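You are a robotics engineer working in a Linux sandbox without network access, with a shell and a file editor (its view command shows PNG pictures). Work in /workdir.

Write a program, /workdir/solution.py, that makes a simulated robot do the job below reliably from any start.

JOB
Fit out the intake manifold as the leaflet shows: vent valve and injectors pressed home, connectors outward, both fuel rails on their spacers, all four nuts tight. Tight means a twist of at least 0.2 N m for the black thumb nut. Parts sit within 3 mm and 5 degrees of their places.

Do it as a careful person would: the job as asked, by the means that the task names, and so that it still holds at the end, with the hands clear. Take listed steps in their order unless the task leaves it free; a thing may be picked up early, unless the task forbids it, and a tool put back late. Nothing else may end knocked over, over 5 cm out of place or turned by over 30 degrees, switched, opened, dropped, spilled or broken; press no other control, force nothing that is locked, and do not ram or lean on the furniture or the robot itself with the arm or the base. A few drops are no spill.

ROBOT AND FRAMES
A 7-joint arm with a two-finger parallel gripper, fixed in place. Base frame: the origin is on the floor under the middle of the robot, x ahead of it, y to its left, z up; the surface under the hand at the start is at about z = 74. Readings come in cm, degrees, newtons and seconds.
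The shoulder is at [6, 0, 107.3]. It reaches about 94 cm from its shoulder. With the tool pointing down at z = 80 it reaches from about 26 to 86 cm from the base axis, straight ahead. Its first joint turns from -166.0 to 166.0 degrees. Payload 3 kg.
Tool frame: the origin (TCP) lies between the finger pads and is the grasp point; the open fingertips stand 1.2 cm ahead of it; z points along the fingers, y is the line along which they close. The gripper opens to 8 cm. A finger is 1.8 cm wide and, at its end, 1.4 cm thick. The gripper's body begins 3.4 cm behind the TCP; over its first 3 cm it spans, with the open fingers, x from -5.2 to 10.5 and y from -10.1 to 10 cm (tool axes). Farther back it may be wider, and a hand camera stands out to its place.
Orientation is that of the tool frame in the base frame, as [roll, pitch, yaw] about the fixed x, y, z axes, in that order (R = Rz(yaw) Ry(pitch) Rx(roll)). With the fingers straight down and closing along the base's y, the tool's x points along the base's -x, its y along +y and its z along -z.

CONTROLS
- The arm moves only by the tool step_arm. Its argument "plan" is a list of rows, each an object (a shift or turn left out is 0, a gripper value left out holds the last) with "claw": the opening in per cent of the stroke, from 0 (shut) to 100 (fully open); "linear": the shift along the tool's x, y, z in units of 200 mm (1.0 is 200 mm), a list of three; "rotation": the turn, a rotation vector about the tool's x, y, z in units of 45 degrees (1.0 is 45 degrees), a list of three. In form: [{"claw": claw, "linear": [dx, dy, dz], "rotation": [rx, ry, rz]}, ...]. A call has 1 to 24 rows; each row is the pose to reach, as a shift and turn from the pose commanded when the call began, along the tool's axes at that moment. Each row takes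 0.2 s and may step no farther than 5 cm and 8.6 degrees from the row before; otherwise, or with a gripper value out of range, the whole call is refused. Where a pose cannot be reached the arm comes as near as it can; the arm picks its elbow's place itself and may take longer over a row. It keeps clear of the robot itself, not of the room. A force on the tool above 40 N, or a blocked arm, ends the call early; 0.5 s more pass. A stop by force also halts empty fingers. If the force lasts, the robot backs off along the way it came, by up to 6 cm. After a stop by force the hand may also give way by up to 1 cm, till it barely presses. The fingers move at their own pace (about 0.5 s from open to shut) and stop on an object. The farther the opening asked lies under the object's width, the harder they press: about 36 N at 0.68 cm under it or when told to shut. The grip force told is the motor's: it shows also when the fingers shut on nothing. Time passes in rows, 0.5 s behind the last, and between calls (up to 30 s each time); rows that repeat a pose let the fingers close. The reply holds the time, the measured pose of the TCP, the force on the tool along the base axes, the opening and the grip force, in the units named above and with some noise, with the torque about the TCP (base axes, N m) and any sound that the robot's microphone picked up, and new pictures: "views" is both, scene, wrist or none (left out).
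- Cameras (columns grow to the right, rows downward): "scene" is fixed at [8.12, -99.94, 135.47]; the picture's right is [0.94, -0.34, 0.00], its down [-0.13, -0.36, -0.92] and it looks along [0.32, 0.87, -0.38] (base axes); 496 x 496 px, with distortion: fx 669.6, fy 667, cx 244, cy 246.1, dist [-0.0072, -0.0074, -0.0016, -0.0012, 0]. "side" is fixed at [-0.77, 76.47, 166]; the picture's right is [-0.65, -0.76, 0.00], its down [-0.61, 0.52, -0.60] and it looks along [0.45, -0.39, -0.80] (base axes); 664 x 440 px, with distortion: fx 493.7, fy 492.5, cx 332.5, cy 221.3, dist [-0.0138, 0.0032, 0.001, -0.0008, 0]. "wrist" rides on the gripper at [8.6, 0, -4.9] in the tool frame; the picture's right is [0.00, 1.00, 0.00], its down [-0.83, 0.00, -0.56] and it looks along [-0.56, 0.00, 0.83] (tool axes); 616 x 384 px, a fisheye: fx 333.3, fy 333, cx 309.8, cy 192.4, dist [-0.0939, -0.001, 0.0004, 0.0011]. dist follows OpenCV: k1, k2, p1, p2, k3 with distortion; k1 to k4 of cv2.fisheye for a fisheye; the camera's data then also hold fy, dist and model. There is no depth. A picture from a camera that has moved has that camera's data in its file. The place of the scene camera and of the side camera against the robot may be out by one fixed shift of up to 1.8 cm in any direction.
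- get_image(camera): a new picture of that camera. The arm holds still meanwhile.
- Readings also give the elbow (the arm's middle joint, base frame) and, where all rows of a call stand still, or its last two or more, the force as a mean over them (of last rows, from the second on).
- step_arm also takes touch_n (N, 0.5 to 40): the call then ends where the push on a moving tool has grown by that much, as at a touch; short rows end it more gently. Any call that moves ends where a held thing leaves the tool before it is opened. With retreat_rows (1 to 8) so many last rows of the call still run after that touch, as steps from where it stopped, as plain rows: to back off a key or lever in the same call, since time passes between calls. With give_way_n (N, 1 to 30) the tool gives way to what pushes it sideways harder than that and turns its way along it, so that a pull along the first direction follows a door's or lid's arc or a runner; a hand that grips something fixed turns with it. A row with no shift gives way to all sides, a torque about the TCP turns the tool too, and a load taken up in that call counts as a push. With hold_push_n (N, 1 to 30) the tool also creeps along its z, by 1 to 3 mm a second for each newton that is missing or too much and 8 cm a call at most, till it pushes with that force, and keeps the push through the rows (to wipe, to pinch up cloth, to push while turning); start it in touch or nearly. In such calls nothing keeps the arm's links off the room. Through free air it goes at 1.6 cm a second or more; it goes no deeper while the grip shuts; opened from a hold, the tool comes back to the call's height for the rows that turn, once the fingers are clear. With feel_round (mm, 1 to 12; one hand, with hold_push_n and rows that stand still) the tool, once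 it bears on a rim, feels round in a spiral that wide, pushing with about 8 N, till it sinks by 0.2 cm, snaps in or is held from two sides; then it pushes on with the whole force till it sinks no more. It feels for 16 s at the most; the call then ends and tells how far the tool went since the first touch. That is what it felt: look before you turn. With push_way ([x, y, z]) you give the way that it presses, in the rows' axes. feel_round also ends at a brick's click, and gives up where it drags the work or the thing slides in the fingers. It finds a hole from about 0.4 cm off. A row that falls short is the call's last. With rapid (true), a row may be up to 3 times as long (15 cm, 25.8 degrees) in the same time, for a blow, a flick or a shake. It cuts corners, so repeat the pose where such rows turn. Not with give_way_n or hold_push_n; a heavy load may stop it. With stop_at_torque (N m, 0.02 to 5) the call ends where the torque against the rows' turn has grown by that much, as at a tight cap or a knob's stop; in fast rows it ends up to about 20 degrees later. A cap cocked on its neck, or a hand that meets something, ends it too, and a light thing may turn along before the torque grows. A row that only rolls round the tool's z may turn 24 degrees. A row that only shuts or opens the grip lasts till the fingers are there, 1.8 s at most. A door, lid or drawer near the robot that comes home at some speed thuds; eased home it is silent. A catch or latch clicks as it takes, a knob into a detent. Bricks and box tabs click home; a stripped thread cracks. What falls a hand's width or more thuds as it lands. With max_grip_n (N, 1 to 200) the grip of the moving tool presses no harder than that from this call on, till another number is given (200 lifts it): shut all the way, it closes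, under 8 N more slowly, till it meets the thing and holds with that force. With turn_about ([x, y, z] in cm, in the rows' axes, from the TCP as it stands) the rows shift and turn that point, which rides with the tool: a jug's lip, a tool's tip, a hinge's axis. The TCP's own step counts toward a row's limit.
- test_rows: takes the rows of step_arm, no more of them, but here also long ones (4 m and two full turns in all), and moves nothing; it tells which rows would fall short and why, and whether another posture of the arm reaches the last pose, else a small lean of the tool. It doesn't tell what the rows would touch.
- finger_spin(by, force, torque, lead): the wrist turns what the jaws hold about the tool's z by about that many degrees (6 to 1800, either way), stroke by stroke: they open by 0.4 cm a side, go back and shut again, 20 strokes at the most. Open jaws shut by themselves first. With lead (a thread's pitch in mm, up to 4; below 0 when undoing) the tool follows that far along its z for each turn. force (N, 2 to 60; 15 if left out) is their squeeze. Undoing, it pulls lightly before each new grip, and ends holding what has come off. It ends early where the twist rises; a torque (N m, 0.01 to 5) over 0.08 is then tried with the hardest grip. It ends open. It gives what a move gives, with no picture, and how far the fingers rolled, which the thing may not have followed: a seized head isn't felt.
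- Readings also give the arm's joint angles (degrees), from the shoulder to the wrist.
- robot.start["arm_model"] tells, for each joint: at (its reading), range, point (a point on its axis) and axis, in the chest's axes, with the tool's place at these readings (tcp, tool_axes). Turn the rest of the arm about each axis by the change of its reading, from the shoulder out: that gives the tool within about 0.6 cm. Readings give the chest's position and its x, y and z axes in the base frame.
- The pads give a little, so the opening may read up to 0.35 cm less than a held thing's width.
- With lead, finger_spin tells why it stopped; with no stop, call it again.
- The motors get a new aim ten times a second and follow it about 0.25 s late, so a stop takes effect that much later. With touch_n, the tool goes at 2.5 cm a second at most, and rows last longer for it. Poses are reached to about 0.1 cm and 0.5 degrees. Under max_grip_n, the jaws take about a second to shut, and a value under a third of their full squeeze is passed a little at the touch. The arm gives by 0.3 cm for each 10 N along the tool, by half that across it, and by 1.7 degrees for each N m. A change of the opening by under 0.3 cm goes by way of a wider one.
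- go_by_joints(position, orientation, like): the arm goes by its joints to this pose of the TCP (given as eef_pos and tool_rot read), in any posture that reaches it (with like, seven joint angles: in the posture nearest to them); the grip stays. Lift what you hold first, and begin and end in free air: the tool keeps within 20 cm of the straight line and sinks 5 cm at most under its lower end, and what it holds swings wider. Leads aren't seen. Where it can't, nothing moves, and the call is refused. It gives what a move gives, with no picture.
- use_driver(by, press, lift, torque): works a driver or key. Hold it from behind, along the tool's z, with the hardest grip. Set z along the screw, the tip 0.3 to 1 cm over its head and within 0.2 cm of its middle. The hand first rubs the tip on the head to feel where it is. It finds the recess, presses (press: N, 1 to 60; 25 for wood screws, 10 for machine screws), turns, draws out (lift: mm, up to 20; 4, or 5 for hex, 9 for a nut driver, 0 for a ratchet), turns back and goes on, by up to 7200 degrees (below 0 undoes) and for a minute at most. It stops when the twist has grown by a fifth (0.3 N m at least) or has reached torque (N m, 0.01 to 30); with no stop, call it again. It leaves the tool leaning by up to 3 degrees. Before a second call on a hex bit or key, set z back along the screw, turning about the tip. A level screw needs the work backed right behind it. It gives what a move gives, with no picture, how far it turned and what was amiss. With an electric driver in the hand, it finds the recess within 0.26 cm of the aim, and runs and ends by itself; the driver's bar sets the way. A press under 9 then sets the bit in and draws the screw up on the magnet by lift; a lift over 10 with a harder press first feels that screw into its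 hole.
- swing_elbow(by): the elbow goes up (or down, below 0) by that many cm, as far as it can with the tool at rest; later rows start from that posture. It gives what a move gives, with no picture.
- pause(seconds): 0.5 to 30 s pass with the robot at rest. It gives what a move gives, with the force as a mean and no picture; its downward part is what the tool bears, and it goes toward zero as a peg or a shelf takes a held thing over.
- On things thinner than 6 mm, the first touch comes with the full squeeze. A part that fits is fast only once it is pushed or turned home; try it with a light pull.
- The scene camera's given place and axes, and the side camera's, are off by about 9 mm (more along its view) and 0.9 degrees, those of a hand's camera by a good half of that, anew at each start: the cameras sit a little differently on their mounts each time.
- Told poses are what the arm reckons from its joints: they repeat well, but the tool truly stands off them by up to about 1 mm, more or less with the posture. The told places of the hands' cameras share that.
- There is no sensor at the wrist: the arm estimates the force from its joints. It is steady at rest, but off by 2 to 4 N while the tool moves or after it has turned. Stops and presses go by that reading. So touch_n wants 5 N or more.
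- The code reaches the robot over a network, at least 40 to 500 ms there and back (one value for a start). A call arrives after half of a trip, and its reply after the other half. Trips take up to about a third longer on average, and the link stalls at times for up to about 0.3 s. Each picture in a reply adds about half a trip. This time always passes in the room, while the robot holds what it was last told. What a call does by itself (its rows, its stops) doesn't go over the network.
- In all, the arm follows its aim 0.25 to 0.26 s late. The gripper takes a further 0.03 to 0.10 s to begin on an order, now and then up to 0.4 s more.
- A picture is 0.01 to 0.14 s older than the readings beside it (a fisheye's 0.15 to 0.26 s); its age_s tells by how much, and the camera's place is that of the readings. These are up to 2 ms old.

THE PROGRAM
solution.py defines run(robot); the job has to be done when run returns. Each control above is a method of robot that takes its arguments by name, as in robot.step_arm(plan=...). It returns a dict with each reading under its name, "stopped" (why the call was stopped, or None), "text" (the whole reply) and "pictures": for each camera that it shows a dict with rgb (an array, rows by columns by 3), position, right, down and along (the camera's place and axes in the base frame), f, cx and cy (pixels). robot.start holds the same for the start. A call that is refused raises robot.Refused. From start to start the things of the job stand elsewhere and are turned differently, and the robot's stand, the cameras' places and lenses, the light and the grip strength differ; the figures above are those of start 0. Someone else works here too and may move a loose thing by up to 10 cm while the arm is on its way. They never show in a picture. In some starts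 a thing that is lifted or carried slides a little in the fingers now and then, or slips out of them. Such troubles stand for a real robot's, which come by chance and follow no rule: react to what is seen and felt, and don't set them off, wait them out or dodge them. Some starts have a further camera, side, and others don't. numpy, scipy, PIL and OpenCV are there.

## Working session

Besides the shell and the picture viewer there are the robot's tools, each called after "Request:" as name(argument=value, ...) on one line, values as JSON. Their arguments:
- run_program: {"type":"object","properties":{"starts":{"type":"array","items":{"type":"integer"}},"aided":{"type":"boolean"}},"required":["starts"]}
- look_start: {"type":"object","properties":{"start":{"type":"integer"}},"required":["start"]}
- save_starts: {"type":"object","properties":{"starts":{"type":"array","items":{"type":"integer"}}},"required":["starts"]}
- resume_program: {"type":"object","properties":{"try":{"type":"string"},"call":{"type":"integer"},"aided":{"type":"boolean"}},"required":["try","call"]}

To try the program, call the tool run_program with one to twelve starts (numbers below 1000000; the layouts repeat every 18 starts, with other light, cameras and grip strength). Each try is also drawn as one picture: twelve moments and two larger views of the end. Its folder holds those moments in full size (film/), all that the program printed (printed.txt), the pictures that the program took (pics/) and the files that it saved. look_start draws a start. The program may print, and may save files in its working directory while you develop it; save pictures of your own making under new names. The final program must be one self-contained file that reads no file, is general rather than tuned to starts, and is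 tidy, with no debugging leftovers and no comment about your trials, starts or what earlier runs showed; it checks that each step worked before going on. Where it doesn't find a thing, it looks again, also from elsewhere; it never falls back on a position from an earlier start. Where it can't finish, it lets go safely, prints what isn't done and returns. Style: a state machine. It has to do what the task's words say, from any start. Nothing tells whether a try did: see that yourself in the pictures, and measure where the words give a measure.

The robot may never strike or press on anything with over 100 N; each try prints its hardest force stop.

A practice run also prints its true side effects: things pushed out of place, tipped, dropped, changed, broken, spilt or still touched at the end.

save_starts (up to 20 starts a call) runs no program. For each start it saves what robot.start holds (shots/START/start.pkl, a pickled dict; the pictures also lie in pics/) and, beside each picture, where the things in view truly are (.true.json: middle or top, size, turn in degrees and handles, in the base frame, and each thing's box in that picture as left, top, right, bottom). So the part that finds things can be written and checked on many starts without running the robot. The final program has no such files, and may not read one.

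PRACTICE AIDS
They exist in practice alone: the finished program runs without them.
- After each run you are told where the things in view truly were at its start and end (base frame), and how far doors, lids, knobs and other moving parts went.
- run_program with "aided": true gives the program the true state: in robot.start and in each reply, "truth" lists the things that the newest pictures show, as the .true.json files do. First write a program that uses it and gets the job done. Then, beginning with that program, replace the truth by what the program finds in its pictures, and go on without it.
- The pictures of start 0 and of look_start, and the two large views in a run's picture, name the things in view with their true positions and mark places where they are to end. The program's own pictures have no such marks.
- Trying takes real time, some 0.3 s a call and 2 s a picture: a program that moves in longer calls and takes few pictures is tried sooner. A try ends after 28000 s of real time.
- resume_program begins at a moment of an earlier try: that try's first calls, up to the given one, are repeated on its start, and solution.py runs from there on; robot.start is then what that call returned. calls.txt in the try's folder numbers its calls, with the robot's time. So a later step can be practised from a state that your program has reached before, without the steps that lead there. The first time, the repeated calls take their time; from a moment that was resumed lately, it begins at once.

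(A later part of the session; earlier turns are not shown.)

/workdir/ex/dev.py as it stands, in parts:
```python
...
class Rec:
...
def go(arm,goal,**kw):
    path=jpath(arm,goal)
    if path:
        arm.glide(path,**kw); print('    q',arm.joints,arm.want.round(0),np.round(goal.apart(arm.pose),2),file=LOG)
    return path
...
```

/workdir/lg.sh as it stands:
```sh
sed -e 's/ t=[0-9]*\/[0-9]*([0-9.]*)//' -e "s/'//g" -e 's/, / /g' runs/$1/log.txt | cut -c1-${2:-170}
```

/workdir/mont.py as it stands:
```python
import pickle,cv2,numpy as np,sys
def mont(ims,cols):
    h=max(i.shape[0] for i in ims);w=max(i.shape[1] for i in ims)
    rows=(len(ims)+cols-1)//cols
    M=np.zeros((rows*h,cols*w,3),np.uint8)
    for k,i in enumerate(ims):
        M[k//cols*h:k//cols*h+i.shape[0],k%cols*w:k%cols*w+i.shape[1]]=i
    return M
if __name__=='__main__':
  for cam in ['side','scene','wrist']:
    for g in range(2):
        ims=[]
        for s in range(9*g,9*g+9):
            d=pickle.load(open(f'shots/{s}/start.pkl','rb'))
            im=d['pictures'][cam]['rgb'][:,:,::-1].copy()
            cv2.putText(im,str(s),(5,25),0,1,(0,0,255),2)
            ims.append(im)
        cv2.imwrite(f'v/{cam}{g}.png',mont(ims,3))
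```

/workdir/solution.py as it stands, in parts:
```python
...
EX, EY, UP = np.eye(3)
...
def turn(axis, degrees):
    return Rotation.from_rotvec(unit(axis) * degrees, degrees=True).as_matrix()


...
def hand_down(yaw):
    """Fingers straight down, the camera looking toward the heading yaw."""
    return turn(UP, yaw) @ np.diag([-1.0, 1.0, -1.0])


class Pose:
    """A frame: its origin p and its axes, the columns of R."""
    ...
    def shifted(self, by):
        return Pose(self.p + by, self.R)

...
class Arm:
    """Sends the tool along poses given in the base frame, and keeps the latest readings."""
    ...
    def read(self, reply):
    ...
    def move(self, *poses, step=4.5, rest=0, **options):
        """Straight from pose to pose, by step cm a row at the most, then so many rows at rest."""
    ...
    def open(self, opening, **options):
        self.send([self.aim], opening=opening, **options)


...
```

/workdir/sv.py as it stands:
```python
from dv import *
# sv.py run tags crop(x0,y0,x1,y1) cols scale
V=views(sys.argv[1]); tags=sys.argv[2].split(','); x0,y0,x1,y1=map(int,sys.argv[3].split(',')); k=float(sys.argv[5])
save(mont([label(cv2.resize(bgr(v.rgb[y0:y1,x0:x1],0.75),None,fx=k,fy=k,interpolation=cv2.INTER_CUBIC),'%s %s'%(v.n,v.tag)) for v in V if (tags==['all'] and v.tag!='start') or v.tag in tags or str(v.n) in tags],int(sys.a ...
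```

```bash
cd /workdir && ./lg.sh 009_start18 110 | tail -n +10; echo;  ./lg.sh 009_start36 110 | tail -n +10; ./lg.sh 009_start5 110;  python sv.py 009_start36 all 170,124,450,384 6 1
```

```text
i1
  #7 4P  p=[50.95 2.83 85.5] F=[-2.3 0.5 -0.3] gap=3.53/8  
    truth fuel injector [50.9 2.3 85.0] 178.0 90 [83.9 86.1]
  #8 1 {max_grip_n: 3} p=[50.95 2.83 85.51] F=[-2.6 0.1 0.0] gap=3.57/4  
p83.0
  #9 3P {touch_n: 8} p=[50.94 2.79 83.01] F=[2.6 -2.8 2.3] gap=3.59/4  
    truth fuel injector [50.9 2.0 82.8] 118.0 69 [80.4 85.1]
p80.2
  #10 3P {touch_n: 8} p=[50.97 2.85 80.24] F=[-1.7 0.7 0.9] gap=3.59/4  
    truth fuel injector [50.9 2.4 79.9] 101.0 20 [76.4 83.4]
  #11 1 {max_grip_n: 10} p=[50.94 2.86 80.18] F=[-2.2 -0.5 -1.7] gap=3.59/9  
  #12 4  p=[50.95 1.14 91.98] F=[-3.1 0.2 -2.4] gap=3.59/9  
  #13 24  p=[50.95 1.14 91.99] F=[4.0 -1.2 0.0] gap=3.59/9  
    q [ 36.7  -2.4 -35.5 146.5  -2.5  35.6  93.4] [  1.  -2.  -0. 147.   0.  36.  91.] [0.01 0.1 ]
s0
  #14 3P  p=[50.93 1.15 86.42] F=[4.4 -1.3 -1.3] gap=3.59/9  
    truth fuel injector [51.0 1.6 86.1] -79.0 21 [82.5 89.6]
  #15 1 {max_grip_n: 3} p=[50.93 1.13 86.42] F=[4.4 -1.3 -1.9] gap=3.61/3  
s20.6
  #16 3P {touch_n: 8} p=[50.93 3.55 86.46] F=[-1.9 0.6 3.0] gap=3.61/2  
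    truth fuel injector [51.0 3.8 86.3] -79.0 7 [82.9 89.7]
  #17 1 {max_grip_n: 200} p=[50.91 3.55 86.47] F=[-1.8 1.5 1.5] gap=3.57/22  
  #18 3  p=[50.86 2.14 94.99] F=[-1.3 -0.5 -1.2] gap=3.57/22  
  #19 24  p=[62.05 29.77 94.97] F=[-5.7 2.2 -1.2] gap=3.57/22  
    q [ 36.8  22.5  -9.6 106.8   4.7  50.9 -64.8] [ 28.  22.   0. 107.   0.  51. -62.] [0.08 0.28]
o
  #20 5P  p=[62.04 29.73 85.48] F=[-4.5 1.0 -1.7] gap=3.57/22  
    truth fuel injector [62.0 29.4 85.3] 101.0 7 [81.9 88.7]
o2
  #21 3P  p=[61.98 30.06 85.47] F=[-4.9 1.4 -1.7] gap=3.57/22  
  #22 3  p=[61.99 30.07 84.65] F=[-6.0 2.9 1.3] gap=3.57/22  
  #23 3  p=[62.0 30.08 84.47] F=[-5.4 2.8 0.2] gap=3.57/22  
  #24 3  p=[61.98 30.08 84.28] F=[-4.3 2.8 1.2] gap=3.57/22  
  #25 3  p=[61.99 30.07 84.14] F=[-4.9 2.2 -0.9] gap=3.57/22  
  #26 3  p=[62.0 30.1 83.92] F=[-6.5 2.0 -1.0] gap=3.57/22  
  #27 3  p=[61.99 30.09 83.74] F=[-7.4 3.3 0.0] gap=3.57/22  
  #28 3  p=[62.04 30.15 83.64] F=[-6.1 3.9 3.0] gap=3.57/22  
  #29 3  p=[62.01 30.22 83.52] F=[-5.4 7.5 3.8] gap=3.57/22  
  #30 3  p=[62.03 30.28 83.37] F=[-4.9 7.2 5.7] gap=3.57/22  
  #31 3  p=[62.03 30.29 83.01] F=[-3.0 8.4 2.4] gap=3.57/22  
  #32 3  p=[62.03 30.32 82.79] F=[-2.9 7.3 2.0] gap=3.57/22  
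  #33 3  p=[62.04 30.27 82.64] F=[-3.9 8.1 3.6] gap=3.57/22  
  #34 3  p=[62.03 30.26 82.53] F=[-5.0 7.3 4.5] gap=3.57/23  
  #35 3  p=[62.03 30.24 82.5] F=[-6.0 6.9 8.6] gap=3.57/22  
in
  #36 get_image 
    truth fuel injector [62.0 29.7 82.3] 101.0 0 [79.0 85.6]
rel
  #37 1P  p=[62.05 29.99 82.43] F=[-4.8 3.1 -0.1] gap=4.56/0  
    truth fuel injector [62.0 29.7 82.3] 101.0 0 [79.0 85.6]
  #38 1 {max_grip_n: 200} p=[62.06 29.99 82.44] F=[-4.8 3.1 0.2] gap=3.57/23  
  #39 3  p=[62.03 30.07 82.41] F=[-7.6 -0.5 6.1] gap=3.55/23  
torque [-0.29 -1.05  0.09]
  #40 3  p=[61.95 30.18 82.41] F=[-7.5 2.4 6.3] gap=3.53/23  
torque [-0.17 -0.76 -0.18]
  #41 3  p=[61.89 30.29 82.41] F=[-6.1 -0.8 7.1] gap=3.49/23  
torque [ 0.04 -0.68 -0.21]
tw
  #42 get_image 
    truth fuel injector [62.0 29.8 82.3] 104.0 0 [79.0 85.6]
  #43 4  p=[62.02 30.19 82.39] F=[-3.0 3.6 5.8] gap=3.49/23  
torque [-0.25 -0.56 -0.13]
  #44 3  p=[62.02 30.19 82.39] F=[-2.0 4.8 2.3] gap=3.49/23  
  #45 3  p=[62.02 30.19 82.39] F=[-0.4 5.4 0.6] gap=3.49/24  
  #46 3  p=[61.99 30.14 82.74] F=[-2.6 5.8 -1.1] gap=3.49/23  {heard: pop}
  #47 3  p=[62.0 30.17 82.87] F=[-4.1 3.1 -2.6] gap=3.49/23  
  #48 3  p=[61.99 30.14 83.07] F=[-2.4 4.4 -3.2] gap=3.49/24  
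  #49 3  p=[61.99 30.17 83.25] F=[-3.7 2.6 -2.5] gap=3.49/23  
pulled
  #50 get_image 
    truth fuel injector [62.0 29.6 83.2] 94.0 0 [79.9 86.5]
  #51 3  p=[61.99 30.17 83.25] F=[-3.6 2.6 -2.5] gap=3.49/23  
  #52 3  p=[61.99 30.14 82.91] F=[-4.6 2.8 0.1] gap=3.49/23  
  #53 3  p=[62.01 30.15 82.52] F=[-6.7 3.9 1.5] gap=3.49/23  
  #54 3  p=[62.02 30.18 82.41] F=[-6.6 3.9 5.8] gap=3.49/23  {heard: snap}
  #55 1  p=[62.02 30.18 82.41] F=[-6.9 2.5 -1.1] gap=4.60/0  
  #56 3  p=[61.9 30.16 92.06] F=[-6.0 2.3 1.0] gap=4.60/0  
done
unreachable [61.15      34.5177162 93.0305724] [[ 35.50932878  29.50363711  -1.56405734  97.20870439  -9.40560
   59.70589424 129.30799539]]
    truth fuel injector [62.0 29.6 82.3] 94.0 0 [79.0 85.6]

i1
  #7 4P  p=[50.94 2.86 85.55] F=[-0.4 -8.4 -3.0] gap=3.51/10  
    truth fuel injector [50.9 2.2 85.1] -178.0 90 [84.0 86.2]
  #8 1 {max_grip_n: 3} p=[50.93 2.86 85.54] F=[-0.3 -6.3 -2.6] gap=3.53/6  
p83.0
  #9 3P {touch_n: 8} p=[50.92 2.72 83.06] F=[1.4 -4.1 2.3] gap=3.59/5  
    truth fuel injector [50.8 2.0 82.7] 117.0 68 [80.3 85.2]
p80.2
  #10 3P {touch_n: 8} p=[50.93 2.77 80.25] F=[-2.3 0.8 -1.0] gap=3.59/5  
    truth fuel injector [50.9 2.4 79.8] 102.0 22 [76.3 83.4]
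  #11 1 {max_grip_n: 10} p=[50.93 2.77 80.23] F=[-1.5 1.6 -0.4] gap=3.59/8  
  #12 4  p=[50.94 1.11 92.04] F=[-0.4 1.2 -0.3] gap=3.59/8  
  #13 24  p=[50.98 1.13 92.08] F=[-2.4 5.7 3.0] gap=3.59/8  
    q [ 20.9  -2.2 -19.7 146.4  -0.9  35.7 -87.6] [  1.  -2.  -0. 146.  -0.  36. -89.] [0.09 0.37]
s0
  #14 3P  p=[50.91 1.14 86.42] F=[-1.5 7.4 2.2] gap=3.59/8  
    truth fuel injector [51.0 1.5 86.0] -78.0 22 [82.5 89.6]
  #15 1 {max_grip_n: 3} p=[50.91 1.14 86.41] F=[-1.2 8.7 2.4] gap=3.61/4  
s20.6
  #16 3P {touch_n: 8} p=[50.92 3.49 86.53] F=[0.0 -1.6 2.2] gap=3.59/4  
    truth fuel injector [51.0 3.7 86.3] -79.0 6 [82.9 89.7]
  #17 1 {max_grip_n: 200} p=[50.92 3.5 86.53] F=[-1.3 -2.0 2.6] gap=3.53/40  
  #18 3  p=[50.85 2.13 95.01] F=[-0.9 -1.9 -0.7] gap=3.53/40  
  #19 9  p=[39.92 29.74 95.02] F=[-0.5 -0.9 -1.6] gap=3.53/40  
    q [ 37.3  -5.6   4.  145.1   0.6  40.6 -49.3] [ 41.  -6.  -0. 145.  -0.  40. -49.] [0.03 0.17]
o
  #20 5P  p=[39.9 29.72 85.57] F=[-1.2 -1.7 -1.7] gap=3.53/40  
    truth fuel injector [40.0 29.9 85.3] -79.0 6 [81.9 88.7]
o2
  #21 3P  p=[39.8 29.55 85.52] F=[-1.7 -0.5 0.2] gap=3.53/39  
  #22 3  p=[39.79 29.55 84.69] F=[-1.6 -0.7 0.1] gap=3.53/40  
  #23 3  p=[39.8 29.56 84.52] F=[-1.1 -0.2 0.0] gap=3.53/39  
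  #24 3  p=[39.78 29.57 84.29] F=[-1.0 -1.5 0.7] gap=3.53/40  
  #25 3  p=[39.77 29.55 84.11] F=[-1.5 -1.7 -1.0] gap=3.53/40  
  #26 3  p=[39.78 29.55 83.94] F=[-1.2 -1.6 -0.4] gap=3.53/39  
  #27 3  p=[39.8 29.56 83.93] F=[-1.6 -2.8 5.2] gap=3.53/39  
  #28 3  p=[39.82 29.57 83.92] F=[-2.4 -4.7 11.0] gap=3.53/39  
  #29 3  p=[39.86 29.57 83.92] F=[-4.0 -5.1 16.6] gap=3.53/39  
  #30 3  p=[39.88 29.56 83.91] F=[-4.3 -3.4 20.3] gap=3.53/40  
  #31 3  p=[39.91 29.58 83.89] F=[-4.8 -5.3 23.8] gap=3.53/39  
  #32 3  p=[39.94 29.62 83.88] F=[-5.4 -4.4 26.3] gap=3.53/40  
  #33 3  p=[39.96 29.63 83.87] F=[-6.1 -4.2 30.8] gap=3.53/39  
in
  #34 get_image 
    truth fuel injector [40.0 29.9 83.6] -79.0 6 [80.2 87.1]
rel
  #35 1P  p=[39.96 29.61 83.89] F=[-1.8 0.2 -1.0] gap=4.64/0  
    truth fuel injector [33.5 28.7 74.9] 109.0 90 [73.8 76.0]
  #36 1 {max_grip_n: 200} p=[39.96 29.61 83.89] F=[-1.2 -0.2 -0.7] gap=0.00/32  {heard: thud}
  #37 3  p=[39.59 29.39 82.51] F=[0.0 -1.2 0.1] gap=0.00/32  
torque [0.22 0.04 0.12]
  #38 3  p=[39.92 29.42 82.51] F=[-2.3 0.1 -1.0] gap=0.00/32  
torque [ 0.05 -0.21  0.19]
  #39 3  p=[39.88 29.35 82.51] F=[-1.2 -0.6 0.4] gap=0.00/32  
torque [ 0.   -0.16  0.26]
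tw
  #40 get_image 
    truth fuel injector [33.5 28.7 74.9] 109.0 90 [73.8 76.0]
  #41 4  p=[39.87 29.55 82.51] F=[-0.2 -2.4 -0.8] gap=0.00/33  
torque [ 0.27 -0.11  0.04]
  #42 3  p=[39.86 29.55 82.74] F=[-1.4 -1.4 0.6] gap=0.00/33  
  #43 3  p=[39.86 29.52 82.9] F=[-1.6 0.0 0.4] gap=0.00/32  
  #44 3  p=[39.87 29.54 83.13] F=[-0.6 -1.2 0.2] gap=0.00/32  
  #45 3  p=[39.87 29.54 83.31] F=[-1.8 -0.8 0.0] gap=0.00/33  
  #46 3  p=[39.87 29.52 83.49] F=[-0.1 -2.1 -1.2] gap=0.00/32  
  #47 3  p=[39.88 29.54 83.69] F=[-0.5 -0.8 0.4] gap=0.00/32  
pulled
  #48 get_image 
    truth fuel injector [33.5 28.7 74.9] 109.0 90 [73.8 76.0]
  #49 3  p=[39.88 29.54 83.69] F=[-0.6 -0.9 0.4] gap=0.00/32  
  #50 3  p=[39.86 29.53 83.3] F=[-1.0 -1.7 -0.3] gap=0.00/32  
  #51 3  p=[39.88 29.52 82.94] F=[-1.6 -2.8 0.4] gap=0.00/32  
  #52 3  p=[39.88 29.51 82.47] F=[-0.5 -1.0 0.3] gap=0.00/32  
  #53 1  p=[39.88 29.51 82.47] F=[-0.3 -1.1 0.0] gap=4.60/0  
  #54 3  p=[39.79 29.53 92.58] F=[-0.5 -0.9 0.9] gap=4.60/0  
done
unreachable [40.75      34.5177162 93.0305724] [[  48.48283374    5.8445291    -1.70495884  132.50741246   -9.
    49.91066098 -216.65780305]]
    truth fuel injector [33.5 28.7 74.9] 109.0 90 [73.8 76.0]
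[-3.90731128e-01  8.13229823e-13 -9.20504853e-01]
  #1 19  p=[66.94 10.37 95.67] F=[-0.1 -2.3 -1.8] gap=3.02/0  
    q [  25.5   29.8  -25.    95.2   29.7   76.5 -145.2] [   2.   27.    3.   96.   17.   72. -137.] [0.03 0.1
s0
  #2 3  p=[66.97 10.36 83.7] F=[-0.7 -2.5 -1.8] gap=3.02/0  
  #3 2P {touch_n: 7} p=[66.94 10.37 75.61] F=[0.7 0.2 -0.3] gap=3.02/0  
  #4 1 {max_grip_n: 8} p=[66.93 10.38 75.61] F=[0.4 0.1 0.1] gap=1.55/8  
  #5 4  p=[66.86 10.38 93.58] F=[0.0 -0.8 0.6] gap=1.55/8  
  #6 5  p=[65.89 13.2 93.05] F=[0.2 -1.2 0.0] gap=1.55/8  
    q [  39.3   23.4  -28.6  111.9   14.9   48.4 -132.5] [  12.   21.    0.  112.    0.   47. -123.] [0.08 0.2
s1
  #7 3P  p=[65.93 13.24 85.97] F=[0.1 -0.3 -0.7] gap=1.55/8  
    truth rail spacer [65.8 13.4 85.0] -131.0 113 [83.6 86.4]
  #8 1 {max_grip_n: 3} p=[65.93 13.25 85.98] F=[0.0 -0.5 -0.9] gap=1.56/3  
p83.0
  #9 3P {touch_n: 8} p=[65.94 13.19 83.01] F=[1.0 -1.0 1.2] gap=1.56/3  
    truth rail spacer [66.0 13.1 82.3] -145.0 32 [80.5 84.0]
p80.2
  #10 3P {touch_n: 8} p=[65.89 13.24 80.19] F=[1.4 -1.3 0.0] gap=1.56/3  
    truth rail spacer [66.0 13.1 79.4] -145.0 28 [77.7 81.2]
  #11 1 {max_grip_n: 15} p=[65.9 13.24 80.19] F=[1.0 -0.7 0.0] gap=1.55/14  
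up
  #12 5P  p=[66.42 12.66 92.06] F=[-0.1 0.0 -0.8] gap=1.55/13  
    truth rail spacer [66.5 12.5 91.3] -145.0 28 [89.5 93.0]
```

View /workdir/v/a.png

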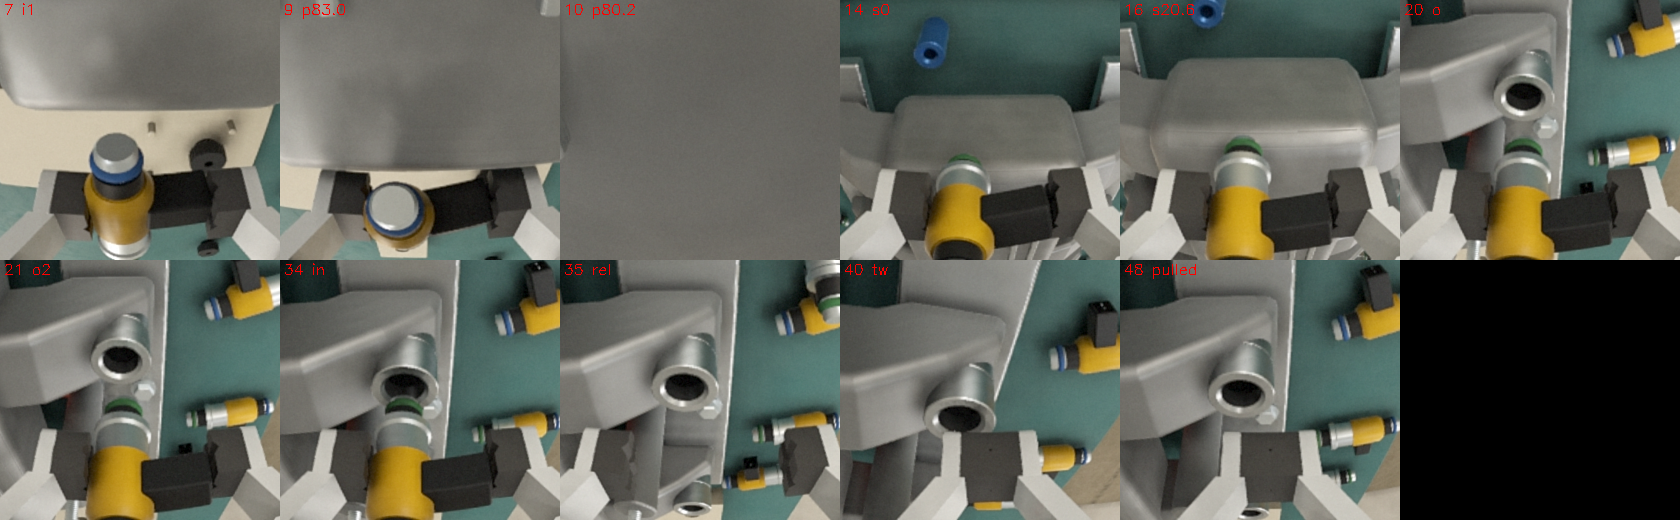

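```bash
cd /workdir && grep -n heard runs/009_start18/log.txt | cut -c1-160; ls runs/008_start5/film | head -30; python - <<'E'
import cv2,glob
from mont import mont
f=sorted(glob.glob('/workdir/runs/009_start18/film/*'))
print(cv2.imread(f[0]).shape)
E
```

```text
74:  #46 3  t=80/109(1.8) p=[61.99, 30.14, 82.74] F=[-2.6, 5.8, -1.1] gap=3.49/23  {'heard': 'pop'}
84:  #54 3  t=90/121(2.4) p=[62.02, 30.18, 82.41] F=[-6.6, 3.9, 5.8] gap=3.49/23  {'heard': 'snap'}
00_0s.png
01_0s.png
02_6s.png
03_6s.png
04_11s.png
05_11s.png
06_18s.png
07_18s.png
08_23s.png
09_23s.png
10_26s.png
11_26s.png
(400, 640, 3)
```

View /workdir/runs/008_start5/film.png

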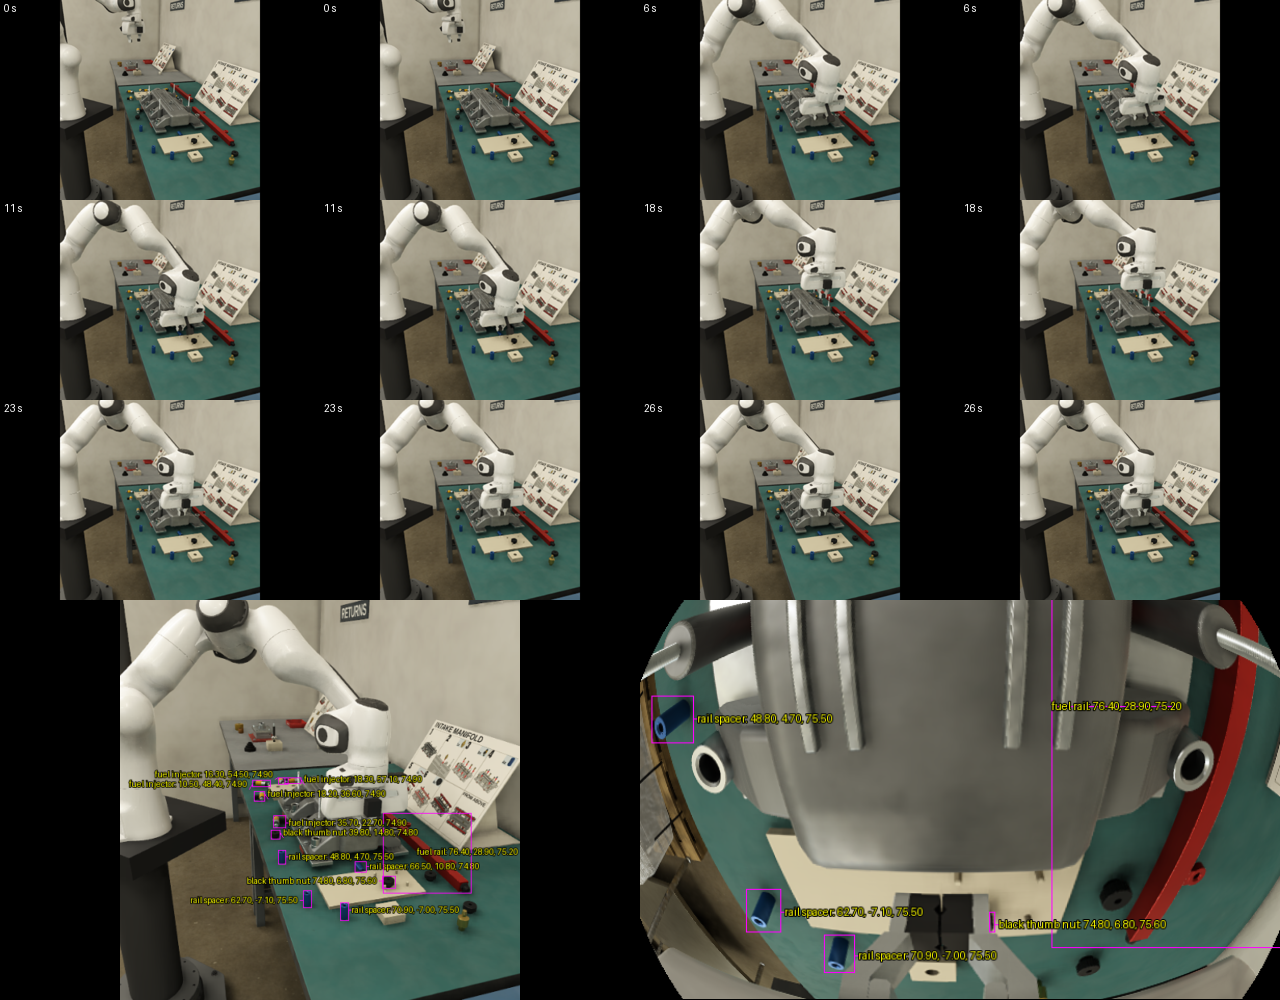

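```bash
cd /workdir && cat > ex/e6.py <<'E'
import os
def run(robot):
    robot=Rec(robot); arm=Arm(robot); s=int(os.getcwd().split('start')[-1])
    M=Pose([50.95,24.13,0],turn(UP,-90)); tip=M([-11.18,-7.8,88.5]); k=s//18
    if k<2: yaw=0; L=[(x,y) for y in ((0,2,4,7),(-2,-4,-7,9))[k] for x in (-1.9,-2.5,-3.1,-3.8,-4.6,-5.3,-6,-7.5)]
    elif k==2: yaw=180; L=[(x,y) for y in (0,2.3,-2.3,5) for x in (2.2,2.8,3.5,4.5,6,8.6,10.5,11.3)]
    else: yaw=90; L=[(0,-y) for y in (1.3,1.7,2.1,2.5,2.9,3.3,6,9,9.8,10.3,10.8,11.5)]+[(x,-9.5) for x in (-2,2,-2.8,2.8)]+[(x,-1.0) for x in (1.1,1.3,1.5)]
    R=hand_down(yaw); go(arm,Pose(tip+6*UP,R),opening=0)
    out=open('probe.txt','w')
    for x,y in L:
        P=Pose(tip-R@[x,y,0],R); top=1.6 if abs(y)<3.4 and abs(x)<1.6 else -2.8
        arm.move(Pose([*arm.pose.p[:2],tip[2]+top],R),P.shifted(top*UP),rest=1)
        arm.move(P.shifted(-(9.5 if k<3 else 7.5)*UP),touch_n=7)
        print((x,y),round(tip[2]-arm.pose.p[2],1),'' if arm.stopped else 'free',end='; ',file=out,flush=True)
    arm.move(arm.aim.shifted(10*UP))
E
cat src/*.py ex/dev.py ex/e6.py > solution.py
```

```text
(no output)
```

Request:
run_program(starts=[0,18,36,54], aided=true)

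```text
start 0: the program ran to its end; ended at 79 s after 66 calls; force stops 33, the hardest at 60 N; side effects: im manifold is still touched; picture: runs/010_start0/film.png
truly, at the start (base frame, cm): rail spacer middle [53.7, 1.7, 75.5], turned 69.0 degrees; rail spacer middle [65.6, -3.4, 75.5], turned -90.0 degrees; rail spacer middle [32.5, -15.7, 75.5], turned -60.0 degrees; rail spacer middle [61.0, -0.4, 75.5], turned -83.0 degrees; fuel rail middle [72.8, 47.8, 75.2], turned -88.0 degrees; fuel rail middle [73.2, 0.5, 75.2], turned -92.0 degrees; fuel injector middle [33.2, 40.2, 74.9], turned -81.0 degrees; fuel injector middle [34.0, 56.7, 74.9], turned 0.0 degrees; fuel injector middle [35.3, 45.8, 74.9], turned 102.0 degrees; fuel injector middle [56.9, 69.8, 74.9], turned -165.0 degrees; fuel injector middle [33.5, 28.7, 74.9], turned 109.0 degrees; fuel injector middle [64.2, 50.1, 74.9], turned 67.0 degrees; fuel injector middle [46.8, 69.3, 74.9], turned 120.0 degrees; fuel injector middle [69.5, 23.9, 74.9], turned 46.0 degrees; black thumb nut middle [55.4, -6.2, 75.6], turned 177.0 degrees; black thumb nut middle [58.8, -25.4, 74.8], turned 117.0 degrees
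truly, at the end (base frame, cm): rail spacer middle [53.7, 1.7, 75.5], turned 69.0 degrees; rail spacer middle [65.6, -3.4, 75.5], turned -90.0 degrees; rail spacer middle [32.5, -15.7, 75.5], turned -60.0 degrees; rail spacer middle [61.0, -0.4, 75.5], turned -83.0 degrees; fuel rail middle [72.8, 47.8, 75.2], turned -88.0 degrees; fuel rail middle [73.2, 0.5, 75.2], turned -92.0 degrees; fuel injector middle [33.2, 40.2, 74.9], turned -81.0 degrees; fuel injector middle [34.0, 56.7, 74.9], turned 0.0 degrees; fuel injector middle [35.3, 45.8, 74.9], turned 102.0 degrees; fuel injector middle [56.9, 69.8, 74.9], turned -165.0 degrees; fuel injector middle [33.5, 28.7, 74.9], turned 109.0 degrees; fuel injector middle [64.2, 50.1, 74.9], turned 67.0 degrees; fuel injector middle [46.8, 69.3, 74.9], turned 120.0 degrees; fuel injector middle [69.5, 23.9, 74.9], turned 46.0 degrees; black thumb nut middle [55.4, -6.2, 75.6], turned 177.0 degrees; black thumb nut middle [58.8, -25.4, 74.8], turned 117.0 degrees

start 18: the program ran to its end; ended at 91 s after 66 calls; force stops 29, the hardest at 97 N; side effects: none; picture: runs/010_start18/film.png
truly, at the start (base frame, cm): rail spacer middle [53.7, 1.7, 75.5], turned 69.0 degrees; rail spacer middle [65.6, -3.4, 75.5], turned -90.0 degrees; rail spacer middle [32.5, -15.7, 75.5], turned -60.0 degrees; rail spacer middle [61.0, -0.4, 75.5], turned -83.0 degrees; fuel rail middle [72.8, 47.8, 75.2], turned -88.0 degrees; fuel rail middle [73.2, 0.5, 75.2], turned -92.0 degrees; fuel injector middle [33.2, 40.2, 74.9], turned -81.0 degrees; fuel injector middle [34.0, 56.7, 74.9], turned 0.0 degrees; fuel injector middle [35.3, 45.8, 74.9], turned 102.0 degrees; fuel injector middle [56.9,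 69.8, 74.9], turned -165.0 degrees; fuel injector middle [33.5, 28.7, 74.9], turned 109.0 degrees; fuel injector middle [64.2, 50.1, 74.9], turned 67.0 degrees; fuel injector middle [46.8, 69.3, 74.9], turned 120.0 degrees; fuel injector middle [69.5, 23.9, 74.9], turned 46.0 degrees; black thumb nut middle [55.4, -6.2, 75.6], turned 177.0 degrees; black thumb nut middle [58.8, -25.4, 74.8], turned 117.0 degrees
truly, at the end (base frame, cm): rail spacer middle [53.7, 1.7, 75.5], turned 69.0 degrees; rail spacer middle [65.6, -3.4, 75.5], turned -90.0 degrees; rail spacer middle [32.5, -15.7, 75.5], turned -60.0 degrees; rail spacer middle [61.0, -0.4, 75.5], turned -83.0 degrees; fuel rail middle [72.8, 47.8, 75.2], turned -88.0 degrees; fuel rail middle [73.2, 0.5, 75.2], turned -92.0 degrees; fuel injector middle [33.2, 40.2, 74.9], turned -81.0 degrees; fuel injector middle [34.0, 56.7, 74.9], turned 0.0 degrees; fuel injector middle [35.3, 45.8, 74.9], turned 102.0 degrees; fuel injector middle [56.9, 69.8, 74.9], turned -165.0 degrees; fuel injector middle [33.5, 28.7, 74.9], turned 109.0 degrees; fuel injector middle [64.2, 50.1, 74.9], turned 67.0 degrees; fuel injector middle [46.8, 69.3, 74.9], turned 120.0 degrees; fuel injector middle [69.5, 23.9, 74.9], turned 46.0 degrees; black thumb nut middle [55.4, -6.2, 75.6], turned 177.0 degrees; black thumb nut middle [58.8, -25.4, 74.8], turned 117.0 degrees

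start 36: the program ran to its end; ended at 97 s after 66 calls; force stops 21, the hardest at 56 N; side effects: none; picture: runs/010_start36/film.png
truly, at the start (base frame, cm): rail spacer middle [53.7, 1.7, 75.5], turned 69.0 degrees; rail spacer middle [65.6, -3.4, 75.5], turned -90.0 degrees; rail spacer middle [32.5, -15.7, 75.5], turned -60.0 degrees; rail spacer middle [61.0, -0.4, 75.5], turned -83.0 degrees; fuel rail middle [72.8, 47.8, 75.2], turned -88.0 degrees; fuel rail middle [73.2, 0.5, 75.2], turned -92.0 degrees; fuel injector middle [33.2, 40.2, 74.9], turned -81.0 degrees; fuel injector middle [34.0, 56.7, 74.9], turned 0.0 degrees; fuel injector middle [35.3, 45.8, 74.9], turned 102.0 degrees; fuel injector middle [56.9, 69.8, 74.9], turned -165.0 degrees; fuel injector middle [33.5, 28.7, 74.9], turned 109.0 degrees; fuel injector middle [64.2, 50.1, 74.9], turned 67.0 degrees; fuel injector middle [46.8, 69.3, 74.9], turned 120.0 degrees; fuel injector middle [69.5, 23.9, 74.9], turned 46.0 degrees; black thumb nut middle [55.4, -6.2, 75.6], turned 177.0 degrees; black thumb nut middle [58.8, -25.4, 74.8], turned 117.0 degrees
truly, at the end (base frame, cm): rail spacer middle [53.7, 1.7, 75.5], turned 69.0 degrees; rail spacer middle [65.6, -3.4, 75.5], turned -90.0 degrees; rail spacer middle [32.5, -15.7, 75.5], turned -60.0 degrees; rail spacer middle [61.0, -0.4, 75.5], turned -83.0 degrees; fuel rail middle [72.8, 47.8, 75.2], turned -88.0 degrees; fuel rail middle [73.2, 0.5, 75.2], turned -92.0 degrees; fuel injector middle [33.2, 40.2, 74.9], turned -81.0 degrees; fuel injector middle [34.0, 56.7, 74.9], turned 0.0 degrees; fuel injector middle [33.9, 48.4, 74.9], turned 102.0 degrees; fuel injector middle [56.9, 69.8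, 74.9], turned -165.0 degrees; fuel injector middle [33.5, 28.7, 74.9], turned 109.0 degrees; fuel injector middle [64.2, 50.1, 74.9], turned 67.0 degrees; fuel injector middle [46.8, 69.3, 74.9], turned 120.0 degrees; fuel injector middle [69.5, 23.9, 74.9], turned 46.0 degrees; black thumb nut middle [55.4, -6.2, 75.6], turned 177.0 degrees; black thumb nut middle [58.8, -25.4, 74.8], turned 117.0 degrees

start 54: the program ran to its end; ended at 79 s after 40 calls; force stops 1, the hardest at 40 N; side effects: none; picture: runs/010_start54/film.png
truly, at the start (base frame, cm): rail spacer middle [53.7, 1.7, 75.5], turned 69.0 degrees; rail spacer middle [65.6, -3.4, 75.5], turned -90.0 degrees; rail spacer middle [32.5, -15.7, 75.5], turned -60.0 degrees; rail spacer middle [61.0, -0.4, 75.5], turned -83.0 degrees; fuel rail middle [72.8, 47.8, 75.2], turned -88.0 degrees; fuel rail middle [73.2, 0.5, 75.2], turned -92.0 degrees; fuel injector middle [33.2, 40.2, 74.9], turned -81.0 degrees; fuel injector middle [34.0, 56.7, 74.9], turned 0.0 degrees; fuel injector middle [35.3, 45.8, 74.9], turned 102.0 degrees; fuel injector middle [56.9, 69.8, 74.9], turned -165.0 degrees; fuel injector middle [33.5, 28.7, 74.9], turned 109.0 degrees; fuel injector middle [64.2, 50.1, 74.9], turned 67.0 degrees; fuel injector middle [46.8, 69.3, 74.9], turned 120.0 degrees; fuel injector middle [69.5, 23.9, 74.9], turned 46.0 degrees; black thumb nut middle [55.4, -6.2, 75.6], turned 177.0 degrees; black thumb nut middle [58.8, -25.4, 74.8], turned 117.0 degrees
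truly, at the end (base frame, cm): rail spacer middle [53.7, 1.7, 75.5], turned 69.0 degrees; rail spacer middle [65.6, -3.4, 75.5], turned -90.0 degrees; rail spacer middle [32.5, -15.7, 75.5], turned -60.0 degrees; rail spacer middle [61.0, -0.4, 75.5], turned -83.0 degrees; fuel rail middle [72.8, 47.8, 75.2], turned -88.0 degrees; fuel rail middle [73.2, 0.5, 75.2], turned -92.0 degrees; fuel injector middle [33.2, 40.2, 74.9], turned -81.0 degrees; fuel injector middle [34.0, 56.7, 74.9], turned 0.0 degrees; fuel injector middle [35.3, 45.8, 74.9], turned 102.0 degrees; fuel injector middle [56.9, 69.8, 74.9], turned -165.0 degrees; fuel injector middle [33.5, 28.7, 74.9], turned 109.0 degrees; fuel injector middle [64.2, 50.1, 74.9], turned 67.0 degrees; fuel injector middle [46.8, 69.3, 74.9], turned 120.0 degrees; fuel injector middle [69.5, 23.9, 74.9], turned 46.0 degrees; black thumb nut middle [55.4, -6.2, 75.6], turned 177.0 degrees; black thumb nut middle [58.8, -25.4, 74.8], turned 117.0 degrees
```

```bash
cd /workdir && for d in runs/010_*; do cat $d/probe.txt; echo; done
```

```text
(-1.9, 0) -1.0 ; (-2.5, 0) -1.0 ; (-3.1, 0) -1.0 ; (-3.8, 0) -1.0 ; (-4.6, 0) -1.0 ; (-5.3, 0) -1.0 ; (-6, 0) -1.0 ; (-7.5, 0) -1.0 ; (-1.9, 2) -1.0 ; (-2.5, 2) -1.0 ; (-3.1, 2) -1.0 ; (-3.8, 2) -1.0 ; (-4.6, 2) -1.0 ; (-5.3, 2) -1.0 ; (-6, 2) -1.0 ; (-7.5, 2) -1.0 ; (-1.9, 4) -1.0 ; (-2.5, 4) -1.0 ; (-3.1, 4) -1.0 ; (-3.8, 4) -1.0 ; (-4.6, 4) -1.0 ; (-5.3, 4) -1.0 ; (-6, 4) -1.0 ; (-7.5, 4) -0.9 ; (-1.9, 7) -0.9 ; (-2.5, 7) -0.9 ; (-3.1, 7) -0.9 ; (-3.8, 7) -0.9 ; (-4.6, 7) -0.9 ; (-5.3, 7) -0.9 ; (-6, 7) -0.9 ; (-7.5, 7) -0.9 ; 
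(-1.9, -2) -1.1 ; (-2.5, -2) -1.1 ; (-3.1, -2) -1.1 ; (-3.8, -2) -1.1 ; (-4.6, -2) -1.1 ; (-5.3, -2) -1.1 ; (-6, -2) -1.1 ; (-7.5, -2) -1.1 ; (-1.9, -4) -1.2 ; (-2.5, -4) -1.1 ; (-3.1, -4) -1.1 ; (-3.8, -4) -1.1 ; (-4.6, -4) -1.1 ; (-5.3, -4) -1.1 ; (-6, -4) -1.2 ; (-7.5, -4) -1.1 ; (-1.9, -7) -1.1 ; (-2.5, -7) -1.1 ; (-3.1, -7) -0.8 ; (-3.8, -7) 1.0 ; (-4.6, -7) 2.2 ; (-5.3, -7) 2.4 ; (-6, -7) 2.3 ; (-7.5, -7) 2.4 ; (-1.9, 9) 3.1 ; (-2.5, 9) 3.0 ; (-3.1, 9) 3.0 ; (-3.8, 9) 2.9 ; (-4.6, 9) 2.9 ; (-5.3, 9) 9.5 free; (-6, 9) 9.5 free; (-7.5, 9) 9.5 free; 
(2.2, 0) -1.1 ; (2.8, 0) -1.1 ; (3.5, 0) -1.1 ; (4.5, 0) -1.1 ; (6, 0) -1.1 ; (8.6, 0) -1.1 ; (10.5, 0) -1.1 ; (11.3, 0) -1.1 ; (2.2, 2.3) -1.1 ; (2.8, 2.3) -1.1 ; (3.5, 2.3) -1.1 ; (4.5, 2.3) -1.1 ; (6, 2.3) -1.2 ; (8.6, 2.3) -1.1 ; (10.5, 2.3) -1.1 ; (11.3, 2.3) 1.2 ; (2.2, -2.3) 1.6 ; (2.8, -2.3) 2.0 ; (3.5, -2.3) 1.9 ; (4.5, -2.3) 1.9 ; (6, -2.3) 1.9 ; (8.6, -2.3) 9.5 free; (10.5, -2.3) 9.5 free; (11.3, -2.3) 9.5 free; (2.2, 5) 6.9 ; (2.8, 5) 6.9 ; (3.5, 5) 6.8 ; (4.5, 5) 9.5 free; (6, 5) 9.5 free; (8.6, 5) 9.5 free; (10.5, 5) 9.5 free; (11.3, 5) 9.5 free; 
(0, -1.3) -1.1 ; (0, -1.7) 0.8 ; (0, -2.1) 1.6 ; (0, -2.5) 2.1 ; (0, -2.9) 3.5 ; (0, -3.3) 3.5 ; (0, -6) 3.5 ; (0, -9) 3.6 ; (0, -9.8) 4.0 ; (0, -10.3) 7.6 free; (0, -10.8) 7.6 free; (0, -11.5) 7.6 free; (-2, -9.5) 3.7 ; (2, -9.5) 4.9 ; (-2.8, -9.5) 7.5 free; (2.8, -9.5) 7.5 free; (1.1, -1.0) 2.5 ; (1.3, -1.0) 2.5 ; (1.5, -1.0) 3.6 ; 
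```

```bash
cd /workdir && python - <<'E'
s=open('ex/e6.py').read()
s=s.replace("go(arm,Pose(tip+6*UP,R),opening=0)","go(arm,Pose(tip+6*UP-R@[*L[0],0],R),opening=0)")
s=s.replace("        arm.move(P.shifted(-(9.5","        if arm.stopped: break\n        arm.move(P.shifted(-(9.5")
s=s.replace("P.shifted(top*UP),rest=1)","Pose([*arm.pose.p[:2],tip[2]+top],R),P.shifted(top*UP),rest=1,step=2.5)")
s=s.replace("for y in (0,2.3,-2.3,5) for x in (2.2,2.8,3.5,4.5,6,8.6,10.5,11.3)","for y in (0,2.3,-2.3,5) for x in (2.2,2.8,3.5,4.5,6,8.6,11)")
open('ex/e6.py','w').write(s)
E
cat src/*.py ex/dev.py ex/e6.py > solution.py
```

```text
(no output)
```

Request:
run_program(starts=[0,18,36], aided=true)

```text
start 0: the program ran to its end; ended at 157 s after 66 calls; force stops 7, the hardest at 40 N; side effects: none; picture: runs/011_start0/film.png
truly, at the start (base frame, cm): rail spacer middle [53.7, 1.7, 75.5], turned 69.0 degrees; rail spacer middle [65.6, -3.4, 75.5], turned -90.0 degrees; rail spacer middle [32.5, -15.7, 75.5], turned -60.0 degrees; rail spacer middle [61.0, -0.4, 75.5], turned -83.0 degrees; fuel rail middle [72.8, 47.8, 75.2], turned -88.0 degrees; fuel rail middle [73.2, 0.5, 75.2], turned -92.0 degrees; fuel injector middle [33.2, 40.2, 74.9], turned -81.0 degrees; fuel injector middle [34.0, 56.7, 74.9], turned 0.0 degrees; fuel injector middle [35.3, 45.8, 74.9], turned 102.0 degrees; fuel injector middle [56.9, 69.8, 74.9], turned -165.0 degrees; fuel injector middle [33.5, 28.7, 74.9], turned 109.0 degrees; fuel injector middle [64.2, 50.1, 74.9], turned 67.0 degrees; fuel injector middle [46.8, 69.3, 74.9], turned 120.0 degrees; fuel injector middle [69.5, 23.9, 74.9], turned 46.0 degrees; black thumb nut middle [55.4, -6.2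, 75.6], turned 177.0 degrees; black thumb nut middle [58.8, -25.4, 74.8], turned 117.0 degrees
truly, at the end (base frame, cm): rail spacer middle [53.7, 1.7, 75.5], turned 69.0 degrees; rail spacer middle [65.6, -3.4, 75.5], turned -90.0 degrees; rail spacer middle [32.5, -15.7, 75.5], turned -60.0 degrees; rail spacer middle [61.0, -0.4, 75.5], turned -83.0 degrees; fuel rail middle [72.8, 47.8, 75.2], turned -88.0 degrees; fuel rail middle [73.2, 0.5, 75.2], turned -92.0 degrees; fuel injector middle [33.2, 40.2, 74.9], turned -81.0 degrees; fuel injector middle [34.0, 56.7, 74.9], turned 0.0 degrees; fuel injector middle [35.3, 45.8, 74.9], turned 102.0 degrees; fuel injector middle [56.9, 69.8, 74.9], turned -165.0 degrees; fuel injector middle [33.5, 28.7, 74.9], turned 109.0 degrees; fuel injector middle [64.2, 50.1, 74.9], turned 67.0 degrees; fuel injector middle [46.8, 69.3, 74.9], turned 120.0 degrees; fuel injector middle [69.5, 23.9, 74.9], turned 46.0 degrees; black thumb nut middle [55.4, -6.2, 75.6], turned 177.0 degrees; black thumb nut middle [58.8, -25.4, 74.8], turned 117.0 degrees

start 18: the program ran to its end; ended at 168 s after 66 calls; force stops 1, the hardest at 40 N; side effects: none; picture: runs/011_start18/film.png
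truly, at the start (base frame, cm): rail spacer middle [53.7, 1.7, 75.5], turned 69.0 degrees; rail spacer middle [65.6, -3.4, 75.5], turned -90.0 degrees; rail spacer middle [32.5, -15.7, 75.5], turned -60.0 degrees; rail spacer middle [61.0, -0.4, 75.5], turned -83.0 degrees; fuel rail middle [72.8, 47.8, 75.2], turned -88.0 degrees; fuel rail middle [73.2, 0.5, 75.2], turned -92.0 degrees; fuel injector middle [33.2, 40.2, 74.9], turned -81.0 degrees; fuel injector middle [34.0, 56.7, 74.9], turned 0.0 degrees; fuel injector middle [35.3, 45.8, 74.9], turned 102.0 degrees; fuel injector middle [56.9, 69.8, 74.9], turned -165.0 degrees; fuel injector middle [33.5, 28.7, 74.9], turned 109.0 degrees; fuel injector middle [64.2, 50.1, 74.9], turned 67.0 degrees; fuel injector middle [46.8, 69.3, 74.9], turned 120.0 degrees; fuel injector middle [69.5, 23.9, 74.9], turned 46.0 degrees; black thumb nut middle [55.4, -6.2, 75.6], turned 177.0 degrees; black thumb nut middle [58.8, -25.4, 74.8], turned 117.0 degrees
truly, at the end (base frame, cm): rail spacer middle [53.7, 1.7, 75.5], turned 69.0 degrees; rail spacer middle [65.6, -3.4, 75.5], turned -90.0 degrees; rail spacer middle [32.5, -15.7, 75.5], turned -60.0 degrees; rail spacer middle [61.0, -0.4, 75.5], turned -83.0 degrees; fuel rail middle [72.8, 47.8, 75.2], turned -88.0 degrees; fuel rail middle [73.2, 0.5, 75.2], turned -92.0 degrees; fuel injector middle [33.2, 40.2, 74.9], turned -81.0 degrees; fuel injector middle [34.0, 56.7, 74.9], turned 0.0 degrees; fuel injector middle [35.3, 45.8, 74.9], turned 102.0 degrees; fuel injector middle [56.9, 69.8, 74.9], turned -165.0 degrees; fuel injector middle [33.5, 28.7, 74.9], turned 109.0 degrees; fuel injector middle [64.2, 50.1, 74.9], turned 67.0 degrees;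 fuel injector middle [46.8, 69.3, 74.9], turned 120.0 degrees; fuel injector middle [69.5, 23.9, 74.9], turned 46.0 degrees; black thumb nut middle [55.4, -6.2, 75.6], turned 177.0 degrees; black thumb nut middle [58.8, -25.4, 74.8], turned 117.0 degrees

start 36: the program ran to its end; ended at 146 s after 58 calls; force stops 1, the hardest at 40 N; side effects: none; picture: runs/011_start36/film.png
truly, at the start (base frame, cm): rail spacer middle [53.7, 1.7, 75.5], turned 69.0 degrees; rail spacer middle [65.6, -3.4, 75.5], turned -90.0 degrees; rail spacer middle [32.5, -15.7, 75.5], turned -60.0 degrees; rail spacer middle [61.0, -0.4, 75.5], turned -83.0 degrees; fuel rail middle [72.8, 47.8, 75.2], turned -88.0 degrees; fuel rail middle [73.2, 0.5, 75.2], turned -92.0 degrees; fuel injector middle [33.2, 40.2, 74.9], turned -81.0 degrees; fuel injector middle [34.0, 56.7, 74.9], turned 0.0 degrees; fuel injector middle [35.3, 45.8, 74.9], turned 102.0 degrees; fuel injector middle [56.9, 69.8, 74.9], turned -165.0 degrees; fuel injector middle [33.5, 28.7, 74.9], turned 109.0 degrees; fuel injector middle [64.2, 50.1, 74.9], turned 67.0 degrees; fuel injector middle [46.8, 69.3, 74.9], turned 120.0 degrees; fuel injector middle [69.5, 23.9, 74.9], turned 46.0 degrees; black thumb nut middle [55.4, -6.2, 75.6], turned 177.0 degrees; black thumb nut middle [58.8, -25.4, 74.8], turned 117.0 degrees
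truly, at the end (base frame, cm): rail spacer middle [53.7, 1.7, 75.5], turned 69.0 degrees; rail spacer middle [65.6, -3.4, 75.5], turned -90.0 degrees; rail spacer middle [32.5, -15.7, 75.5], turned -60.0 degrees; rail spacer middle [61.0, -0.4, 75.5], turned -83.0 degrees; fuel rail middle [72.8, 47.8, 75.2], turned -88.0 degrees; fuel rail middle [73.2, 0.5, 75.2], turned -92.0 degrees; fuel injector middle [33.2, 40.2, 74.9], turned -81.0 degrees; fuel injector middle [34.0, 56.7, 74.9], turned 0.0 degrees; fuel injector middle [35.3, 45.8, 74.9], turned 102.0 degrees; fuel injector middle [56.9, 69.8, 74.9], turned -165.0 degrees; fuel injector middle [33.5, 28.7, 74.9], turned 109.0 degrees; fuel injector middle [64.2, 50.1, 74.9], turned 67.0 degrees; fuel injector middle [46.8, 69.3, 74.9], turned 120.0 degrees; fuel injector middle [69.5, 23.9, 74.9], turned 46.0 degrees; black thumb nut middle [55.4, -6.2, 75.6], turned 177.0 degrees; black thumb nut middle [58.8, -25.4, 74.8], turned 117.0 degrees
```

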